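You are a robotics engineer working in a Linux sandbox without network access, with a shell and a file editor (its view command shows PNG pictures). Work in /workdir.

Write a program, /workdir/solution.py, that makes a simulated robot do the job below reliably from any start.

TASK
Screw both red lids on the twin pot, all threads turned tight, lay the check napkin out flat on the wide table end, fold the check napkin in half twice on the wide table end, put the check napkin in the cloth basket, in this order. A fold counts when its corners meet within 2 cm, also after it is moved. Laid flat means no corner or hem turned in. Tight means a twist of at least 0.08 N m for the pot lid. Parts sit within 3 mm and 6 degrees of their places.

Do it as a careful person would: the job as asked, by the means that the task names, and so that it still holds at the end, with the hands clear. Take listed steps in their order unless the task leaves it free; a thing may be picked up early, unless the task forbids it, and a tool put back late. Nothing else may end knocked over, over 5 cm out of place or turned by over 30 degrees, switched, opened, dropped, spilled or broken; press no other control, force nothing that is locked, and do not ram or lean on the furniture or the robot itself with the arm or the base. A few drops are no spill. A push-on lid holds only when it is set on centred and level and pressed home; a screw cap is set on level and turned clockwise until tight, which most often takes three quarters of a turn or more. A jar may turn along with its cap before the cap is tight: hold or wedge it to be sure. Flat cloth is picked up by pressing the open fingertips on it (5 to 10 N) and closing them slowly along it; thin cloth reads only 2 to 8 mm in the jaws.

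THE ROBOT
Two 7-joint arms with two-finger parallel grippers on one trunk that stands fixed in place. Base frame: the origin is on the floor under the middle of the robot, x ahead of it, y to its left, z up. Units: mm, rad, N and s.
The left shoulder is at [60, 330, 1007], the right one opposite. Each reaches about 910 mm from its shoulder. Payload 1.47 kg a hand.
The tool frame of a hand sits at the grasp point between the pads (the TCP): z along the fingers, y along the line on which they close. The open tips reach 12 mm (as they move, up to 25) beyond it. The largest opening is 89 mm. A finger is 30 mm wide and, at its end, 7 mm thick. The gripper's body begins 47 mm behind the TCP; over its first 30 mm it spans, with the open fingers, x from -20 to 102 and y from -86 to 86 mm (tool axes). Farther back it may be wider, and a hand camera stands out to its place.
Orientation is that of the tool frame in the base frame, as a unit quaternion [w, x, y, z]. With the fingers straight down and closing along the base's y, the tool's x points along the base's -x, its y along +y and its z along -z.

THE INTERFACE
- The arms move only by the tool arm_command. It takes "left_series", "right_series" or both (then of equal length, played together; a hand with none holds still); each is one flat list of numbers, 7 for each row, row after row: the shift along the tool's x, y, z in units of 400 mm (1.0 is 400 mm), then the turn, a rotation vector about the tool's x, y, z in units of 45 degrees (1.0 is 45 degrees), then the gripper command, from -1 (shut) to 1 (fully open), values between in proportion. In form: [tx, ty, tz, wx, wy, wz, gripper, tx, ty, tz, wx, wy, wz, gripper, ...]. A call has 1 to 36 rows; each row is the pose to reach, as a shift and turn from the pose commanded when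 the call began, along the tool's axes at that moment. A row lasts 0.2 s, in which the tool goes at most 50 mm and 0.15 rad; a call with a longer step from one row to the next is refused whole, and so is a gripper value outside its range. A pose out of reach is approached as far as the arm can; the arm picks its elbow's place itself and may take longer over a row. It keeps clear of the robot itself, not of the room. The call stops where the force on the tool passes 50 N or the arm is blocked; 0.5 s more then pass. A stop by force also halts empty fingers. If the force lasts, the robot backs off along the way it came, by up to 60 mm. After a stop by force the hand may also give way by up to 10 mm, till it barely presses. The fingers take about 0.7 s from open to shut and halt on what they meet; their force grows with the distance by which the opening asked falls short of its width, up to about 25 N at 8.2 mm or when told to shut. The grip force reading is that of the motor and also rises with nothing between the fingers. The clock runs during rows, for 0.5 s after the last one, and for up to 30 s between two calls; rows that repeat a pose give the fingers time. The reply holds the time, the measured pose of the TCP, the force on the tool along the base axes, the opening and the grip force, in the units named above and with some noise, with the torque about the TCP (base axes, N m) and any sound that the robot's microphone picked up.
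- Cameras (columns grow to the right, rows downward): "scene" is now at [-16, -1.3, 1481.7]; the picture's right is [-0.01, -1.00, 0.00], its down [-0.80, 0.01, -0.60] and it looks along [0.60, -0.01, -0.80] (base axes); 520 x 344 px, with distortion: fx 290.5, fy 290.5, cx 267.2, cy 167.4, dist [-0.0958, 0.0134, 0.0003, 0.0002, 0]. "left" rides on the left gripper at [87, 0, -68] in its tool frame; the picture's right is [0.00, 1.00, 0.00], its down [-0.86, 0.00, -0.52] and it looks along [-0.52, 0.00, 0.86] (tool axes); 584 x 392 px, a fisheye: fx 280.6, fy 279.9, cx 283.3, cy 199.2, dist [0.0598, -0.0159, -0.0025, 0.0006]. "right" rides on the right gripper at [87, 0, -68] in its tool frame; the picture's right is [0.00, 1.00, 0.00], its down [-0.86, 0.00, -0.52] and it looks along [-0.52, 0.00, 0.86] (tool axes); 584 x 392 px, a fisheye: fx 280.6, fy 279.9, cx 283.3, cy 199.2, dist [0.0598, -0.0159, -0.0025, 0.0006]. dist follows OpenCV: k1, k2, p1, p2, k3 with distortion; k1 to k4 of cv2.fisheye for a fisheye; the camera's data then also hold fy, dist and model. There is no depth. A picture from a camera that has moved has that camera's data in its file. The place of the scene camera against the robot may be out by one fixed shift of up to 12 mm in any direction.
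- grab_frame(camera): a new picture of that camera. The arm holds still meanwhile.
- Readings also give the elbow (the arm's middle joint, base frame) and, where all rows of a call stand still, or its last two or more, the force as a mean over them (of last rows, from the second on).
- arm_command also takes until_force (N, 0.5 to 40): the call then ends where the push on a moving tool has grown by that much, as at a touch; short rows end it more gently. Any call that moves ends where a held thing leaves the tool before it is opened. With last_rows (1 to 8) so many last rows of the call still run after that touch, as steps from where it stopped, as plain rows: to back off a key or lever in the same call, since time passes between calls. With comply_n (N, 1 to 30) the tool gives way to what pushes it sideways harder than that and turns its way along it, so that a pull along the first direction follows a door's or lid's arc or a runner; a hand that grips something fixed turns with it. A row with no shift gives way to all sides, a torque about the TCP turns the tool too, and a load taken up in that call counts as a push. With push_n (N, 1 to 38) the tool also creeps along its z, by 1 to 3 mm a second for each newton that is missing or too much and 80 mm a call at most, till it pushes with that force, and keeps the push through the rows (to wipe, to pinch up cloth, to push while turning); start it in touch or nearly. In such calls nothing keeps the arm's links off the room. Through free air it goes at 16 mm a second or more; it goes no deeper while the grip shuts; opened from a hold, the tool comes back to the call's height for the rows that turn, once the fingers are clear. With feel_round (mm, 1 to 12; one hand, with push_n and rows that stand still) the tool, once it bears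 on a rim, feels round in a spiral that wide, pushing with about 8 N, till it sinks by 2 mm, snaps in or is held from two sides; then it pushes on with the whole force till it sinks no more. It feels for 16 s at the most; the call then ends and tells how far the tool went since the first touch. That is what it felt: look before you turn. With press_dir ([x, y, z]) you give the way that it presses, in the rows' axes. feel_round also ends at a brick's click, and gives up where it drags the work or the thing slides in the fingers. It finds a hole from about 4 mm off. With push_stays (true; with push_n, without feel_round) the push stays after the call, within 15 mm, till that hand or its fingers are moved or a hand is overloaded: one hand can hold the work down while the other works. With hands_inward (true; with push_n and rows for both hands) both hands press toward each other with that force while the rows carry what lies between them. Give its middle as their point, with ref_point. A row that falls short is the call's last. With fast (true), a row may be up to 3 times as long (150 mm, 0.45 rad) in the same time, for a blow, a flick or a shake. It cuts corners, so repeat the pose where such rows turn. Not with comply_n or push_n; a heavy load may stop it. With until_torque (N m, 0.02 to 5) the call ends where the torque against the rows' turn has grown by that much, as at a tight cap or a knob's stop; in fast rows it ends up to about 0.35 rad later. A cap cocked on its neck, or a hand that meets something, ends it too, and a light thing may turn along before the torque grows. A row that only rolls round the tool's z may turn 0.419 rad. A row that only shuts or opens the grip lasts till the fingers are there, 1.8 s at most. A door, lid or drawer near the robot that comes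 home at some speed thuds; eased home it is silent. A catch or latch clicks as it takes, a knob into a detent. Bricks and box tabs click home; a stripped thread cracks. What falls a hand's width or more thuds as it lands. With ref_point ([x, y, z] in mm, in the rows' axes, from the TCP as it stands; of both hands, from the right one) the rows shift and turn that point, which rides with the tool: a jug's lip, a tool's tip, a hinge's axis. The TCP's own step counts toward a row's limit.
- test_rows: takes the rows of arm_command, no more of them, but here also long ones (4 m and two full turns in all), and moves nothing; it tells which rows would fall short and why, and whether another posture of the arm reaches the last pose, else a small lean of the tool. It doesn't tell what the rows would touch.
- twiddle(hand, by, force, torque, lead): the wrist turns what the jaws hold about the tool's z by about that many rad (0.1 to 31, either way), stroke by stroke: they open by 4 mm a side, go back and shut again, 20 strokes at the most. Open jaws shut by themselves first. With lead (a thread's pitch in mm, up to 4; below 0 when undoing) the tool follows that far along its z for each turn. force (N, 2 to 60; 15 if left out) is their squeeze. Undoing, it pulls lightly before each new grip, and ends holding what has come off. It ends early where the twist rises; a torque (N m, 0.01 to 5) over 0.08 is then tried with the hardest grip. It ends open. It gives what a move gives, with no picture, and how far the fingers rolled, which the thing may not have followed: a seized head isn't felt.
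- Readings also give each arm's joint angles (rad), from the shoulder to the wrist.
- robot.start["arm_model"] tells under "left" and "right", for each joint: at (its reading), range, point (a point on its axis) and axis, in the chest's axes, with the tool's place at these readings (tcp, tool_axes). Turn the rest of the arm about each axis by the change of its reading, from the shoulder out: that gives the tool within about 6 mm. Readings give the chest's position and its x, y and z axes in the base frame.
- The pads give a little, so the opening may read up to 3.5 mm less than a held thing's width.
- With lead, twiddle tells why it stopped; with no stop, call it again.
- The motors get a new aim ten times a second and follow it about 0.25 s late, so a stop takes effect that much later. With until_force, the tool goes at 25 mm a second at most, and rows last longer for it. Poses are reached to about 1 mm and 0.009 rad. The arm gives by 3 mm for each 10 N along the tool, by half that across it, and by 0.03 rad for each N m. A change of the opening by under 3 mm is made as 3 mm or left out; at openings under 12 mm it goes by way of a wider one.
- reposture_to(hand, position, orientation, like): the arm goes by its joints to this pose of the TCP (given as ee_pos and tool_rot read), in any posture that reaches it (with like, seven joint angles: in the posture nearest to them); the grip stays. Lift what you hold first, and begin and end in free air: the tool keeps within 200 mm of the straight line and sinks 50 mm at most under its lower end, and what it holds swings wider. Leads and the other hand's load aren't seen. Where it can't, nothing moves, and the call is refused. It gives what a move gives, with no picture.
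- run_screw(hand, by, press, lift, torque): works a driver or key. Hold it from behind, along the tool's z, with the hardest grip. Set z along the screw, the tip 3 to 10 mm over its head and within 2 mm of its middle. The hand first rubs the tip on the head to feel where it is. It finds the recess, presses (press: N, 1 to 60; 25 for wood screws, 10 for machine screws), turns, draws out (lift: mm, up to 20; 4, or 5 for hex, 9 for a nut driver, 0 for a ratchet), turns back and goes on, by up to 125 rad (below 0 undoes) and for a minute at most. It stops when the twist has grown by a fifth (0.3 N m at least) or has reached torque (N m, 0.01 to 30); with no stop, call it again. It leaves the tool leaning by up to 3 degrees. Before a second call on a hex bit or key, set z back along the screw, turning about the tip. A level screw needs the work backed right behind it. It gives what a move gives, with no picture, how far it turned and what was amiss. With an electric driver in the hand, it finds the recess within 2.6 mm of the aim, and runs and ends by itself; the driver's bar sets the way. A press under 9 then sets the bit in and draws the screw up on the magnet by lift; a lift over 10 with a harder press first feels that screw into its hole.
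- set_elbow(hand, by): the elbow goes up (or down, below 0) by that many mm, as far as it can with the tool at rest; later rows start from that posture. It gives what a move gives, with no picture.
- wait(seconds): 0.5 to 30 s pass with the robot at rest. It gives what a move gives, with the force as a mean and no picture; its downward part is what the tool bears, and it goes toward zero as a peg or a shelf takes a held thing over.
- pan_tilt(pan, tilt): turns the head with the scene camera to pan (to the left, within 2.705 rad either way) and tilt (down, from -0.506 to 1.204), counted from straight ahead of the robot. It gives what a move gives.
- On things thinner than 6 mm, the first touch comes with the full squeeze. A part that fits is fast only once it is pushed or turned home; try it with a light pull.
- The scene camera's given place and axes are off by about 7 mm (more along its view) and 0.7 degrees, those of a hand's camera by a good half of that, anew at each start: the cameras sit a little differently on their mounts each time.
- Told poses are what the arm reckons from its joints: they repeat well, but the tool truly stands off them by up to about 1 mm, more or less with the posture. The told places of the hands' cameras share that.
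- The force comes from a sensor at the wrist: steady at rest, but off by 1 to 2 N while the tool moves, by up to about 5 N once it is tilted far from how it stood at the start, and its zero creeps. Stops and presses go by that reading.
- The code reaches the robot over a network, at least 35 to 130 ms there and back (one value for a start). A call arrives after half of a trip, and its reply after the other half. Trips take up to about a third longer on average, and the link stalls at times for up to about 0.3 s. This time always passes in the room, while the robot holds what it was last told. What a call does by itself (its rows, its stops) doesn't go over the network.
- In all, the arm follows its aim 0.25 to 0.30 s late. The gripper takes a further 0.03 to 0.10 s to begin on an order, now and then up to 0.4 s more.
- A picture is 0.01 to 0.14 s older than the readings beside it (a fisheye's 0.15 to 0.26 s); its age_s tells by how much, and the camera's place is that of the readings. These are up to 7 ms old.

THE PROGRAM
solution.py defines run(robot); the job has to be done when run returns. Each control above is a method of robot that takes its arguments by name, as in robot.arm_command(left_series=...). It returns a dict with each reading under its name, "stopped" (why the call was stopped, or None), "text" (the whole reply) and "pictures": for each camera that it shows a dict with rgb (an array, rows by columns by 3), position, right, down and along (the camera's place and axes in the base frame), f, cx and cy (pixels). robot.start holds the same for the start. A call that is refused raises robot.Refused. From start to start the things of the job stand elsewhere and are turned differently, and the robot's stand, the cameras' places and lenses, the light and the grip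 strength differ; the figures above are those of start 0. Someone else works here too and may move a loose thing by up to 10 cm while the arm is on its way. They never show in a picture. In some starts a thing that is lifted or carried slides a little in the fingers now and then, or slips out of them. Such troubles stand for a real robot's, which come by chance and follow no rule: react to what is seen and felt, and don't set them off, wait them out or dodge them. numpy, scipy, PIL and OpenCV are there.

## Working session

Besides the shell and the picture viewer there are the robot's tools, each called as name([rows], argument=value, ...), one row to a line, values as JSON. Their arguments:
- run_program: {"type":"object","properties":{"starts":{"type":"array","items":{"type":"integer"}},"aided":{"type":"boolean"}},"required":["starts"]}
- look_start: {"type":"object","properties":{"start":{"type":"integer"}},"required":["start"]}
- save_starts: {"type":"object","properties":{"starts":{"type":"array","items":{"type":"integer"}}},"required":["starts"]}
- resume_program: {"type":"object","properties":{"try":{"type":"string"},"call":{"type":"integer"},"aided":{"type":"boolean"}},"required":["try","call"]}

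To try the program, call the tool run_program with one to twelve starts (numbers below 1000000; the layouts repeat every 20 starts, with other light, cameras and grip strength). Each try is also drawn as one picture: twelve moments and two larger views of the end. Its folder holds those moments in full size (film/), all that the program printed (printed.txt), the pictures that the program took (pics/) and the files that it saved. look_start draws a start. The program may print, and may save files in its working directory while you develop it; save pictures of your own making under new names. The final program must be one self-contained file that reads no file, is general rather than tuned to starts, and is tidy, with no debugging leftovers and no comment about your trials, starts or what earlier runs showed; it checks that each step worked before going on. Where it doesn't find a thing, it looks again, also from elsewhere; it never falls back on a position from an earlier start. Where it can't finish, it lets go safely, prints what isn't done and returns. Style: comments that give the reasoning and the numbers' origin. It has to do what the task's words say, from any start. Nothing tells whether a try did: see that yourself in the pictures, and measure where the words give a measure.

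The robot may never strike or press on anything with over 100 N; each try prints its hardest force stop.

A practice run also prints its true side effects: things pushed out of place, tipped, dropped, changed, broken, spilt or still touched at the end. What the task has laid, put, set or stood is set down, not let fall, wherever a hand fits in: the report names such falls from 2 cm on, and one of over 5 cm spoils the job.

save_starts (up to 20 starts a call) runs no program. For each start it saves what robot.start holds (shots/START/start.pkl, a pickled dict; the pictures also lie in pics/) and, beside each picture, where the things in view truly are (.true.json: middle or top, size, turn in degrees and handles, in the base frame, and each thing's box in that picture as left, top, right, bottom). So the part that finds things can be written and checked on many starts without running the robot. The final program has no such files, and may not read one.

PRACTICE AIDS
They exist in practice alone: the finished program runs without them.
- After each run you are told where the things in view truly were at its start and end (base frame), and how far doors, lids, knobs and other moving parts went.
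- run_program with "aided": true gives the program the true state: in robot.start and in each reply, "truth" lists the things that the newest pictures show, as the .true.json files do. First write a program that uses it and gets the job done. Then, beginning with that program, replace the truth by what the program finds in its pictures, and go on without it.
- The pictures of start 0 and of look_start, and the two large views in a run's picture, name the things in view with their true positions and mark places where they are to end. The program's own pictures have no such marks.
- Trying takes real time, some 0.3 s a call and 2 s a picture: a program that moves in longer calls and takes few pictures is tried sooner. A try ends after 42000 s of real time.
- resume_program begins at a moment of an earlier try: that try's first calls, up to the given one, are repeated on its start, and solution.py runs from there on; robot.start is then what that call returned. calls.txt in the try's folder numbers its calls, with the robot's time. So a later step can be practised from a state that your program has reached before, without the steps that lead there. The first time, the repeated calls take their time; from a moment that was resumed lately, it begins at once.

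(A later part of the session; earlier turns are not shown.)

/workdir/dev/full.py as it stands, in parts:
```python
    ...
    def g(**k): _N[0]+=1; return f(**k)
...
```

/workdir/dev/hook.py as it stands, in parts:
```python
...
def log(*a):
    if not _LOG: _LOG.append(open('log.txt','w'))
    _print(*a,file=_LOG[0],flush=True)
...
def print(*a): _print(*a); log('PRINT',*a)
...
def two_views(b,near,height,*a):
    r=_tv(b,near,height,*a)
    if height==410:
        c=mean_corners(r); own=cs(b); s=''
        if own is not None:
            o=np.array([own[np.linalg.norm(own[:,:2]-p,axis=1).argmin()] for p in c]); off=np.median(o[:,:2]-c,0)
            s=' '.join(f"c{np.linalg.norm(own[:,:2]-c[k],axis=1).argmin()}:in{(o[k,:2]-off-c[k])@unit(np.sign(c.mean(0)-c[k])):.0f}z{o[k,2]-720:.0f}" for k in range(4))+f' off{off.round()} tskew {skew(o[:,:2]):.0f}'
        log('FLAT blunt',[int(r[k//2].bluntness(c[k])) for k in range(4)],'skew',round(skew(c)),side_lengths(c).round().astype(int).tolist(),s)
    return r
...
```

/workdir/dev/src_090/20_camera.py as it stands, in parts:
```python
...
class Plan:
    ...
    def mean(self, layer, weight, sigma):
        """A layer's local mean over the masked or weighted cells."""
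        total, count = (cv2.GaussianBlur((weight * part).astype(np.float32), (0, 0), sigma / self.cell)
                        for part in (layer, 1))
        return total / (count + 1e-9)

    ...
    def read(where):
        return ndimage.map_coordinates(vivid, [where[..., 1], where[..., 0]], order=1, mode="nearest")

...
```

```bash
cd /workdir
for d in runs/090_*; do echo "== $d"; grep "^MEAS\|^TRUE\|^MIDDLE\|^PLAN\|^PRINT\|^FLAT" $d/log.txt | sed -E 's/^MEAS \[\[.*\]\] /MEAS /; s/, /,/g; s/ top.*//' | cut -c1-150 | grep -v "^FLAT"; done
```

```text
== runs/090_start80
MEAS [419.4,139.3,423.5,140.9] strip 5.2 packet 425.1
TRUE [[545,236,721],[539,-179,721],[541,-181,725],[546,227,724]] [415.0,417.0,9.5,4.9,406.1,408.0]
PLAN {'left': [15.0,-0.0],'right': [22.0,-0.0]} -55
MIDDLE [539.0,29.0] -1.3
MIDDLE [421.0,31.0] -0.1
MEAS [210.9,142.4,214.2,138.9] strip 8.2 packet 8.3
TRUE [[548,2,725],[547,1,725],[549,1,730],[550,10,726]] [1.4,5.2,8.3,5.4,9.5,9.9]
MEAS [214.2,143.4,216.0,143.2] strip 10.7 packet 12.1
TRUE [[597,275,731],[596,275,732],[595,274,739],[598,277,730]] [1.4,8.3,2.4,7.1,3.5,9.9]
PRINT done
PRINT real 2493
== runs/090_start81
MEAS [417.9,136.8,423.0,141.4] strip 5.9 packet 424.0
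TRUE [[698,117,721],[686,-297,721],[688,-293,724],[701,120,722]] [414.2,410.1,4.4,5.4,417.3,413.2]
PLAN {'right': [15.0,-1.0],'left': [29.0,-1.0]} -197
MIDDLE [689.0,-85.0] 0.3
MIDDLE [572.0,-83.0] 0.8
PRINT napkin: the arm fell short
MEAS [416.4,138.3,423.9,139.1] strip 1.9 packet 425.7
TRUE [[694,118,721],[693,-294,721],[692,-299,725],[697,115,722]] [412.0,417.0,4.4,6.5,409.0,414.0]
PLAN {'right': [15.0,-0.0],'left': [29.0,-0.0]} -197
MIDDLE [690.0,-90.0] -2.4
MIDDLE [573.0,-90.0] 0.5
MEAS [215.6,222.2,249.8,174.6] strip 169.7 packet 140.5
TRUE [[594,-130,735],[576,-165,722],[691,-137,721],[689,-130,721]] [41.4,98.3,96.0,118.4,118.3,7.3]
PRINT napkin: after the second fold the corners lie some 141 mm apart
PRINT not done: folding the napkin into the basket (no round came out right)
PRINT real 3465
== runs/090_start82
MEAS [417.6,140.1,421.9,139.6] strip 3.7 packet 421.9
TRUE [[498,283,721],[488,-131,721],[489,-136,723],[498,280,722]] [414.1,419.1,3.2,5.5,411.1,416.1]
PLAN {'left': [15.0,-0.0],'right': [22.0,-1.0]} -48
MIDDLE [489.0,74.0] -0.6
MIDDLE [371.0,77.0] 0.3
MEAS [221.4,216.6,231.5,157.3] strip 156.2 packet 116.7
TRUE [[401,8,726],[382,-22,726],[494,15,726],[485,19,725]] [35.5,93.3,84.7,118.0,110.9,9.9]
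PRINT napkin: after the second fold the corners lie some 117 mm apart
MEAS [341.8,142.7,444.8,170.0] strip 115.7 packet 467.6
TRUE [[502,253,723],[488,-163,721],[491,-162,725],[502,252,723]] [416.2,415.2,1.0,5.1,415.2,414.2]
PRINT napkin: after the first fold the corners lie some 116 mm apart
PRINT not done: folding the napkin into the basket (no round came out right)
PRINT real 3575
== runs/090_start83
MEAS [418.6,138.5,421.4,140.2] strip 4.6 packet 420.7
TRUE [[641,252,721],[640,-163,721],[641,-166,721],[643,249,721]] [415.0,418.0,3.6,3.2,412.0,415.0]
PLAN {'left': [15.0,-0.0],'right': [22.0,-0.0]} -48
MIDDLE [638.0,44.0] -2.2
MIDDLE [521.0,42.0] 1.4
MEAS [212.4,140.0,217.6,138.8] strip 3.0 packet 13.4
TRUE [[641,10,722],[635,8,722],[647,14,723],[648,24,727]] [6.3,7.3,16.4,13.5,21.2,10.8]
MEAS [214.0,147.2,214.2,142.8] strip 18.3 packet 13.7
TRUE [[664,290,729],[659,290,730],[661,288,731],[665,292,728]] [5.1,4.1,2.4,3.0,6.6,6.4]
PRINT done
PRINT real 2053
== runs/090_start86
MEAS [414.8,138.6,420.7,139.3] strip 1.6 packet 419.5
TRUE [[590,146,722],[594,-268,721],[595,-274,721],[591,141,723]] [414.0,420.0,5.2,6.1,409.0,415.0]
PLAN {'left': [15.0,-0.0],'right': [22.0,-0.0]} -136
MIDDLE [590.0,-64.0] -4.1
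MIDDLE [473.0,-66.0] 0.5
MEAS [199.7,158.8,228.3,148.9] strip 46.4 packet 44.8
TRUE [[539,-102,727],[537,-103,727],[596,-77,721],[576,-61,724]] [2.2,62.5,55.3,64.8,57.4,25.8]
PRINT napkin: after the second fold the corners lie some 45 mm apart
MEAS [420.1,137.7,420.6,137.0] strip 5.8 packet 419.1
TRUE [[600,159,722],[588,-255,721],[589,-258,721],[600,155,725]] [414.2,417.1,5.0,3.2,410.2,413.2]
PLAN {'left': [15.0,-1.0],'right': [22.0,-1.0]} -136
MIDDLE [589.0,-51.0] -2.3
MIDDLE [474.0,-48.0] -0.1
MEAS [210.4,139.8,212.6,139.8] strip 4.6 packet 3.7
TRUE [[604,-68,730],[606,-66,730],[608,-67,731],[608,-59,727]] [2.8,4.2,10.3,2.4,7.9,8.9]
PRINT napkin: no room or reach for a pinch
PRINT not done: folding the napkin into the basket (no round came out right)
PRINT real 3394
== runs/090_start87
MEAS [416.6,137.5,420.4,138.8] strip 2.3 packet 418.7
TRUE [[646,246,721],[643,-171,721],[644,-173,723],[647,242,721]] [417.0,419.0,4.1,3.0,413.0,415.0]
PLAN {'left': [15.0,-0.0],'right': [22.0,-0.0]} -52
MIDDLE [639.0,38.0] -3.7
MIDDLE [523.0,37.0] 1.4
MEAS [210.8,145.1,214.5,138.3] strip 13.3 packet 11.5
TRUE [[653,6,725],[647,5,724],[647,5,726],[653,12,723]] [6.2,6.2,6.3,2.0,9.3,9.7]
MEAS [215.3,146.3,215.9,142.9] strip 16.6 packet 14.7
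TRUE [[704,306,730],[699,306,729],[698,304,732],[702,308,728]] [5.1,6.6,3.5,3.7,3.7,6.9]
PRINT done
PRINT real 2164
== runs/090_start89
MEAS [414.3,137.0,419.8,137.0] strip 3.0 packet 417.7
TRUE [[642,307,721],[644,-107,721],[644,-110,722],[644,303,731]] [414.0,417.0,11.0,3.2,410.1,413.1]
PLAN {'left': [15.0,-0.0],'right': [22.0,-0.0]} -46
MIDDLE [639.0,102.0] -5.4
MIDDLE [524.0,99.0] -0.4
MEAS [208.5,195.0,230.1,153.7] strip 114.1 packet 87.8
TRUE [[549,-17,721],[543,-18,721],[640,16,721],[637,23,722]] [6.1,96.8,96.7,102.8,102.6,7.7]
PRINT napkin: after the second fold the corners lie some 88 mm apart
MEAS [409.1,137.8,423.1,139.4] strip 8.2 packet 424.1
TRUE [[641,311,722],[644,-101,721],[646,-108,721],[643,306,723]] [412.0,419.0,5.5,7.3,407.0,414.0]
PLAN {'left': [15.0,0.0],'right': [22.0,0.0]} -46
MIDDLE [642.0,103.0] -4.2
MIDDLE [526.0,100.0] -0.3
MEAS [215.3,230.7,253.1,186.4] strip 187.1 packet 154.1
TRUE [[531,-26,721],[523,-21,722],[642,14,722],[641,18,721]] [9.5,118.0,118.5,124.0,124.3,4.2]
PRINT napkin: after the second fold the corners lie some 154 mm apart
PRINT not done: folding the napkin into the basket (no round came out right)
PRINT real 3023
== runs/090_start91
PRINT napkin: a finger landed on something
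PRINT napkin: no room to press a corner
PRINT napkin: a corner doesn't come to lie flat
PRINT not done: folding the napkin into the basket (no round came out right)
PRINT real 3796
== runs/090_start92
PRINT lids: a round outline is hidden
MEAS [418.1,138.4,420.1,139.7] strip 4.7 packet 418.1
TRUE [[539,265,721],[543,-150,721],[544,-154,725],[539,253,725]] [415.0,419.0,12.6,5.7,403.0,407.0]
PLAN {'left': [15.0,0.0],'right': [22.0,0.0]} -51
MIDDLE [540.0,55.0] -2.6
MIDDLE [423.0,55.0] -1.4
MEAS [212.4,140.8,213.1,139.6] strip 7.1 packet 5.3
TRUE [[547,6,721],[544,7,722],[548,8,730],[546,17,725]] [3.3,9.3,11.7,9.0,10.6,10.5]
MEAS [211.8,144.8,209.8,138.8] strip 15.0 packet 9.2
TRUE [[599,297,730],[596,299,731],[599,306,736],[596,302,729]] [3.7,10.8,5.9,9.1,3.6,8.6]
PRINT done
PRINT real 1893
== runs/090_start93
MEAS [419.4,138.8,419.6,139.6] strip 6.2 packet 417.2
TRUE [[491,213,721],[491,-201,721],[491,-202,724],[493,214,721]] [414.0,415.0,2.2,3.2,415.0,416.0]
PLAN {'left': [15.0,-0.0],'right': [22.0,-0.0]} -69
MIDDLE [487.0,7.0] -1.5
MIDDLE [369.0,7.0] 0.1
MEAS [213.0,141.0,214.6,139.5] strip 6.7 packet 8.1
TRUE [[495,-2,721],[501,-4,721],[503,-2,724],[501,6,724]] [6.3,8.5,10.4,4.1,10.4,8.2]
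PRINT napkin: no room or reach for a pinch
MEAS [416.8,137.0,422.4,137.7] strip 1.6 packet 422.8
TRUE [[490,202,726],[495,-214,722],[491,-217,721],[490,197,721]] [416.0,419.0,7.1,5.1,411.0,414.0]
PLAN {'left': [15.0,0.0],'right': [22.0,0.0]} -69
MIDDLE [487.0,-8.0] 1.3
MIDDLE [371.0,-10.0] 0.5
MEAS [185.1,185.6,248.1,148.8] strip 110.1 packet 99.3
TRUE [[492,1,721],[488,-4,721],[422,-31,725],[400,-20,730]] [6.4,77.1,94.8,71.4,89.9,25.1]
PRINT napkin: after the second fold the corners lie some 99 mm apart
PRINT not done: folding the napkin into the basket (no round came out right)
PRINT real 3263
== runs/090_start96
PRINT lids: the lid has slid in the fingers
MEAS [416.1,139.2,421.0,138.6] strip 1.8 packet 420.0
TRUE [[496,351,721],[490,-64,721],[490,-64,727],[496,343,726]] [415.0,415.1,9.4,6.0,407.1,407.0]
PLAN {'left': [15.0,-0.0],'right': [22.0,-0.0]} -55
MIDDLE [489.0,144.0] 0.8
MIDDLE [372.0,146.0] 1.4
MEAS [210.7,140.1,211.6,139.7] strip 5.9 packet 2.5
TRUE [[493,3,724],[493,2,725],[494,5,733],[495,16,728]] [1.4,9.3,13.7,8.6,14.5,12.1]
PRINT napkin: the basket is not in full view
MEAS [416.8,138.0,421.4,139.7] strip 2.7 packet 420.7
TRUE [[500,353,721],[489,-62,721],[489,-67,721],[500,346,725]] [415.1,420.1,8.1,5.0,408.2,413.2]
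PLAN {'left': [15.0,-0.0],'right': [22.0,-1.0]} -46
MIDDLE [489.0,143.0] -2.7
MIDDLE [372.0,145.0] 1.3
MEAS [211.9,138.9,212.8,139.2] strip 5.3 packet 3.6
TRUE [[495,7,724],[491,8,725],[498,12,727],[497,21,725]] [4.2,6.6,14.2,8.3,14.3,9.3]
PRINT napkin: the basket is not in full view
PRINT not done: folding the napkin into the basket (no round came out right)
PRINT real 3417
== runs/090_start99
MEAS [416.6,137.6,419.2,137.8] strip 3.7 packet 416.3
TRUE [[539,183,726],[547,-232,723],[547,-234,722],[529,167,720]] [415.1,417.1,19.8,2.2,399.4,401.4]
PLAN {'left': [15.0,0.0],'right': [22.0,0.0]} -65
MIDDLE [539.0,-24.0] -0.3
MIDDLE [424.0,-30.0] 2.7
MEAS [213.3,141.7,214.4,135.8] strip 8.0 packet 8.1
TRUE [[546,8,721],[547,-5,723],[548,-7,721],[533,6,726]] [13.2,15.1,14.1,3.0,18.1,20.5]
MEAS [214.9,142.9,213.8,141.4] strip 11.3 packet 8.3
TRUE [[583,276,725],[585,277,730],[587,274,728],[574,283,730]] [5.5,5.4,12.4,4.1,12.5,15.9]
PRINT done
PRINT real 2036
```

```bash
cd /workdir; cat > dev/f2.py <<'E'
import sys,re,glob,numpy as np
for f in sorted(glob.glob(f'/workdir/runs/{sys.argv[1]}*/log.txt')):
    L=open(f).read().split('\n')
    for i,l in enumerate(L):
        if l.startswith('>> fold_crosswise'):
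            M=[x for x in L[i:i+22] if x.startswith('#') and ' t=' in x]
            k=[j for j,x in enumerate(M) if 'push_n' in x]
            if not k: print(f.split('/')[-2],'no pinch'); continue
            k=k[0]
            def C(x): return np.array(eval(re.search(r'\| (\[\[.*\]\])',x)[1]))
            def P(x): return {h:np.array(eval(p)) for h,p in re.findall(r'([LR])(\[[-\d.,]*\]) y',x)}
            c0=C(M[k-1]); p0=P(M[k-1]); p1=P(M[k]); far=max(p0,key=lambda h:p0[h][0]); near='L' if far=='R' else 'R'
            ops=lambda x:'/'.join(re.findall(r' op([\d.]+)',x))
            lo,up=(c0[:2],c0[2:]) if c0[1,2]<=c0[2,2] or 1 else (c0[2:],c0[:2])
            nxt=[x for x in L[i:i+30] if x.startswith('TRUE') or x.startswith('PRINT')][0]
            err=max(eval(re.search(r'\]\] (\[.*?\])',nxt)[1])) if nxt.startswith('TRUE') else nxt[6:40]
            h=C(M[k+2]); g=C(M[k])-c0
            print(f.split('/')[-2][-7:],far,'in(01,23)',(np.array([c0[:2,0].mean(),c0[2:,0].mean()])-p0[far][0]+12).round(1),'mid',(np.array([c0[:2,1].mean(),c0[2:,1].mean()])-p0[far][1]).round(1),'slide',(p1[far]-p0[far])[:2].round(1),'gath',g[:,1].tolist(),'op',ops(M[k]),ops(M[k+1]),ops(M[k+2]),'hangdx',int(h[2:,0].mean()-h[:2,0].mean()),'dz',int(h[2:,2].mean()-h[:2,2].mean()),'err',err)
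E
python3 dev/f2.py 090
```

```text
start80 L in(01,23) [15.1 16.6] mid [ 0.  -5.5] slide [ 6.7 -0.9] gath [-17, 12, 12, -16] op 4.0/3.6 3.6/3.2 3.6/3.2 hangdx 2 dz 6 err 9.9
start81 R in(01,23) [16.1 18.6] mid [-5.3 -1.8] slide [9.5 1.4] gath [-11, 18, 18, -14] op 3.1/1.9 2.9/1.9 2.9/1.9 hangdx 8 dz 9 err napkin: the arm fell short
start81 R in(01,23) [15.1 16.1] mid [4.2 0.2] slide [6.9 1.6] gath [-16, 13, 18, -17] op 1.9/2.9 1.9/2.9 1.9/2.4 hangdx 90 dz 23 err 118.4
start82 L in(01,23) [15.4 15.9] mid [ 1.7 -2.3] slide [ 4.5 -1.4] gath [-18, 10, 13, -17] op 1.9/4.3 1.9/3.2 1.9/3.2 hangdx 101 dz 21 err 118.0
start83 L in(01,23) [14.7 16.2] mid [3.2 0.2] slide [ 7.9 -0.7] gath [-18, 11, 13, -18] op 1.9/3.1 1.9/2.9 1.9/2.9 hangdx 10 dz 8 err 21.2
start86 L in(01,23) [13.6 14.6] mid [7.  1.5] slide [ 7.4 -1.6] gath [-21, 10, 13, -20] op 2.0/2.3 2.0/2.3 2.0/2.3 hangdx 51 dz 22 err 64.8
start86 L in(01,23) [16.7 17.2] mid [4.5 1. ] slide [ 7.5 -3. ] gath [-19, 12, 13, -20] op 2.3/5.6 2.3/2.3 2.3/2.3 hangdx 5 dz 6 err 10.3
start87 L in(01,23) [18.2 19.2] mid [3.1 0.1] slide [ 8. -3.] gath [-19, 11, 12, -19] op 4.0/3.6 2.9/3.6 2.9/3.6 hangdx 2 dz 2 err 9.7
start89 L in(01,23) [15.6 16.6] mid [ 2.6 -0.9] slide [ 7.5 -3.8] gath [-12, 9, 10, -19] op 2.0/3.1 2.0/2.7 2.0/2.7 hangdx 68 dz 22 err 102.8
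start89 L in(01,23) [12.7 14.7] mid [ 5.4 -0.6] slide [ 7.6 -4.3] gath [-21, 10, 10, -21] op 2.0/4.4 2.0/3.7 2.0/3.7 hangdx 94 dz 21 err 124.3
start92 L in(01,23) [12.6 13.1] mid [ 5. -3.] slide [ 5.9 -2.9] gath [-20, 11, 11, -19] op 3.6/3.1 2.9/3.1 2.9/3.1 hangdx 2 dz 8 err 11.7
start93 L in(01,23) [16. 17.] mid [-0.7 -0.7] slide [ 4.9 -3.5] gath [-20, 12, 13, -20] op 2.3/4.2 2.3/2.3 2.3/2.3 hangdx 1 dz 2 err 10.4
start93 L in(01,23) [18.2 16.2] mid [-0.6 -4.6] slide [ 5.2 -4.1] gath [-16, 20, 18, -13] op 8.0/4.2 1.9/2.3 1.9/2.3 hangdx -68 dz -22 err 94.8
start96 L in(01,23) [16.9 16.9] mid [-0.7 -4.7] slide [ 5.8 -1.1] gath [-17, 14, 14, -18] op 4.0/3.6 4.0/3.1 4.0/3.1 hangdx 0 dz 9 err 14.5
start96 L in(01,23) [17.8 17.8] mid [ 4.8 -1.2] slide [ 4.9 -2.3] gath [-21, 13, 13, -22] op 2.9/2.9 2.9/2.4 2.9/2.4 hangdx 3 dz 7 err 14.3
start99 L in(01,23) [15.7 10.7] mid [ 0.7 -8.3] slide [ 6.2 -1.9] gath [-18, 15, 14, -16] op 3.4/3.4 2.7/3.0 2.7/3.0 hangdx -6 dz 0 err 20.5
```

```bash
cd /workdir
for d in runs/090_*; do echo "== ${d: -2}"; grep "^FLAT" $d/log.txt | sed -E 's/, /,/g; s/FLAT blunt //; s/off\[[^]]*\]//' | cut -c1-130; done; grep -n ">> fold_crosswise" -B3 runs/090_start89/log.txt | cut -c1-60; cat dev/step.sh
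```

```text
== 80
[15,11,9,25] skew 10 [414,275,417,276] c0:in3z1 c1:in4z5 c2:in1z1 c3:in5z1  tskew 17
[11,12,12,16] skew 2 [419,276,418,278] c0:in2z1 c1:in2z5 c2:in1z1 c3:in8z3  tskew 11
== 81
[15,12,12,15] skew 20 [412,272,417,275] c0:in7z1 c1:in-2z6 c2:in3z1 c3:in-0z1  tskew 8
[15,11,14,18] skew 11 [416,271,418,276] c0:in6z1 c1:in-2z6 c2:in2z1 c3:in1z1  tskew 2
[14,11,12,12] skew -6 [418,270,417,275] c0:in4z1 c1:in-2z5 c2:in1z1 c3:in1z1  tskew -12
[12,14,11,18] skew 11 [402,275,414,272] c0:in3z2 c1:in2z7 c2:in2z4 c3:in1z1  tskew 9
[15,12,12,15] skew 9 [411,272,419,273] c0:in1z1 c1:in-1z6 c2:in1z2 c3:in1z1  tskew 8
[14,12,11,14] skew 9 [412,272,419,274] c0:in2z1 c1:in-1z6 c2:in1z3 c3:in1z1  tskew 6
== 82
[12,11,15,16] skew 16 [407,273,415,273] c0:in0z1 c1:in2z7 c2:in-0z1 c3:in0z1  tskew 18
[12,12,11,15] skew 7 [416,274,418,276] c0:in2z1 c1:in1z6 c2:in-2z1 c3:in0z1  tskew 7
[15,11,12,15] skew -13 [404,275,413,273] c0:in-1z1 c1:in5z8 c2:in-0z1 c3:in2z1  tskew -5
[15,9,11,12] skew -10 [406,274,413,272] c0:in-3z1 c1:in3z5 c2:in-1z1 c3:in1z1  tskew -3
[11,11,11,16] skew -10 [407,273,414,272] c0:in-3z1 c1:in3z6 c2:in-1z1 c3:in2z1  tskew -3
[15,11,12,16] skew -10 [407,273,415,271] c0:in-4z1 c1:in2z7 c2:in-1z1 c3:in3z1  tskew -3
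== 83
[12,12,11,24] skew 11 [412,275,416,273] c0:in4z1 c1:in2z4 c2:in-0z1 c3:in5z1  tskew 16
[12,12,14,19] skew 2 [416,275,418,276] c0:in3z1 c1:in1z4 c2:in-1z1 c3:in3z1  tskew 5
== 86
[11,12,9,24] skew 7 [407,274,416,276] c0:in1z4 c1:in2z3 c2:in0z1 c3:in9z1  tskew 16
[12,11,11,14] skew 6 [412,273,417,275] c0:in2z3 c1:in1z3 c2:in-1z1 c3:in2z1  tskew 7
[9,25,11,28] skew 16 [402,272,414,275] c0:in1z6 c1:in6z1 c2:in-0z1 c3:in15z1  tskew 38
[9,14,10,14] skew 12 [413,270,416,274] c0:in2z5 c1:in4z1 c2:in-2z1 c3:in8z2  tskew 25
[9,12,11,16] skew 10 [413,270,416,274] c0:in-0z5 c1:in3z1 c2:in-2z1 c3:in1z2  tskew 17
[9,12,14,15] skew -2 [414,272,416,275] c0:in0z5 c1:in2z1 c2:in-4z1 c3:in3z2  tskew 7
== 87
[14,11,9,24] skew 9 [410,272,413,274] c0:in-0z1 c1:in-0z8 c2:in-2z1 c3:in4z1  tskew 18
[9,11,9,16] skew -1 [415,272,414,275] c0:in-1z1 c1:in0z8 c2:in-3z1 c3:in2z1  tskew 7
== 89
[15,11,9,11] skew 9 [412,270,412,274] c0:in3z1 c1:in0z4 c2:in-1z1 c3:in-0z9  tskew 8
[14,11,11,12] skew 7 [414,271,412,273] c0:in2z1 c1:in0z4 c2:in-1z1 c3:in0z9  tskew 7
[14,11,11,12] skew 7 [415,270,413,273] c0:in3z1 c1:in0z4 c2:in-0z1 c3:in0z9  tskew 6
[14,12,9,14] skew 8 [404,274,417,273] c0:in0z1 c1:in2z6 c2:in-1z1 c3:in2z4  tskew 13
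[15,11,9,14] skew 7 [406,274,416,273] c0:in0z1 c1:in1z5 c2:in-1z1 c3:in2z4  tskew 11
== 91
[14,11,18,16] skew -17 [411,272,415,273] c3:in6z10 c2:in1z3 c1:in1z1 c0:in3z1  tskew -19
[24,11,15,11] skew 37 [333,283,465,289] c3:in-11z9 c2:in-40z2 c1:in19z1 c0:in18z1  tskew 3
[16,9,14,11] skew -8 [401,272,413,274] c3:in5z11 c2:in0z5 c1:in3z1 c0:in-1z3  tskew -18
[25,11,12,12] skew -4 [410,273,413,275] c3:in9z6 c2:in-0z4 c1:in3z1 c0:in-1z3  tskew -19
[24,11,12,12] skew -1 [413,275,413,275] c3:in9z6 c2:in1z4 c1:in3z1 c0:in-1z3  tskew -14
[24,11,11,11] skew 2 [414,276,414,275] c3:in10z6 c2:in1z4 c1:in3z1 c0:in-0z3  tskew -11
== 92
[9,12,9,26] skew 15 [401,270,412,276] c0:in1z1 c1:in1z6 c2:in-3z3 c3:in10z1  tskew 28
[12,12,9,12] skew 1 [404,273,417,275] c0:in-1z2 c1:in-0z6 c2:in-2z3 c3:in11z4  tskew 16
== 93
[14,11,12,25] skew 16 [409,272,415,274] c0:in3z1 c1:in2z6 c2:in-0z1 c3:in4z1  tskew 19
[11,10,14,16] skew 0 [418,276,417,278] c0:in5z1 c1:in1z6 c2:in-0z1 c3:in1z1  tskew -2
[14,14,12,9] skew -14 [411,273,415,274] c3:in3z8 c2:in3z1 c1:in-2z1 c0:in-0z1  tskew -12
[14,14,11,11] skew -10 [416,272,415,274] c3:in3z7 c2:in3z1 c1:in-1z1 c0:in0z1  tskew -8
[12,14,14,11] skew -9 [416,273,415,274] c3:in2z7 c2:in2z1 c1:in-2z1 c0:in-0z1  tskew -7
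== 96
[12,11,9,28] skew 13 [413,273,413,273] c0:in3z1 c1:in1z6 c2:in-0z3 c3:in5z1  tskew 18
[11,12,9,14] skew 4 [417,275,416,276] c0:in2z1 c1:in1z5 c2:in2z4 c3:in6z4  tskew 8
[12,14,11,18] skew 11 [406,274,415,269] c0:in-3z1 c1:in2z1 c2:in-1z1 c3:in2z2  tskew 20
[14,12,12,16] skew 6 [416,273,418,272] c0:in-2z1 c1:in0z1 c2:in-1z1 c3:in2z3  tskew 10
== 99
[16,9,11,11] skew -18 [402,268,414,273] c3:in6z10 c2:in1z13 c1:in-1z1 c0:in1z2  tskew -21
[22,9,12,11] skew -7 [413,270,416,274] c3:in10z7 c2:in-1z10 c1:in-1z1 c0:in1z3  tskew -16
187-#152 pic left
188-MEAS [[510, 306], [509, -108], [646, -108], [647, 312]] 
189-TRUE [[642, 307, 721], [644, -107, 721], [644, -110, 722
190:>> fold_crosswise
--
322-#253 pic left
323-MEAS [[509, 305], [512, -105], [650, -108], [648, 315]] 
324-TRUE [[641, 311, 722], [644, -101, 721], [646, -108, 721
325:>> fold_crosswise
#!/bin/bash
# step.sh RUN STEP NTH LINES : log lines of the NTH occurrence of a step (joints and forces dropped unless J=1)
awk -v s="$2" -v k="${3:-1}" '$1==">>"&&$2==s{n++} n>=k&&/^#/{print}' /workdir/runs/$1/log.txt | grep -v " pic \|reposture" | head -${4:-8} | sed 's/ tz[-0-9.]*//g; s/ t=[0-9.]*//; s/{[^}]*}//; s/ top[0-9]*//; s/ l\[0,0\]//g; s/ e[0-5]\.[0-9]//g' | { [ -n "$F" ] && cat || sed 's/ F\[[^]]*\]//g'; } | { [ -n "$J" ] && cat || sed 's/ j=\[[^]]*\]//g'; } | sed 's/  */ /g' | awk '{ i=index($0,"|"); if(i){ t=substr($0,i); if(t==last) $0=substr($0,1,i-1); last=t }; print }' | cut -c1-260
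```

```bash
cd /workdir; wc -l src/*; ls dev runs | head -150
```

```text
   69 src/10_head.py
  188 src/20_camera.py
  255 src/30_body.py
   96 src/35_survey.py
  137 src/40_lidvision.py
  162 src/45_lids.py
  136 src/50_napvision.py
  382 src/60_spread.py
  145 src/70_fold.py
   78 src/80_basket.py
   66 src/90_main.py
 1714 total
dev:
after.py
arm.py
base.py
blunt.py
both.sh
build.sh
c1.py
c2.py
cal.py
cal2.py
col.py
corn.py
corn2.py
curl.py
e1.py
e10.py
e2.py
e3.py
e4.py
e5.py
e6.py
e7.py
e8.py
e9.py
ed.py
elbow.py
f2.py
fan.py
fl.py
full.py
hook.py
i1.py
k1.py
k2.py
k3.py
k4.py
k5.py
k6.py
l1.py
lag.py
lg.sh
lg2.sh
mk.sh
mont.py
n1.py
n2.py
n3.py
n4.py
n5.py
p1.py
p2.py
ph.py
pv.py
q1.py
q10.py
q11.py
q12.py
q13.py
q14.py
q2.py
q3.py
q4.py
q5.py
q6.py
q7.py
q8.py
q9.py
ql.sh
raw.py
rb.sh
s1.py
sc.py
snap.py
snap2.py
src_056
src_090
step.sh
sv.py
sv2.py
t.py
top.sh
tr1.py
v.py
z.py

runs:
002_start0
003_start0
004_start0
004_start1
005_start0
006_start0
007_start0
008_start1
009_start1
010_start1
011_start1
012_start16
012_start2
012_start21
012_start33
012_start5
012_start9
013_start5
013_start9
014_start5
014_start9
015_start9
016_start9
017_start9
018_start9
019_start9
020_start9
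021_start9
022_start9
023_start9
024_start9
025_start9
026_start9
027_start9
028_start9
029_start9
030_start9
031_start9
032_start9
033_start101
033_start116
033_start138
034_start41
034_start42
034_start45
035_start20
035_start23
035_start24
035_start33
035_start36
035_start41
035_start42
035_start45
036_start36
036_start41
036_start42
036_start45
037_start20
037_start23
037_start24
037_start31
037_start36
037_start41
```

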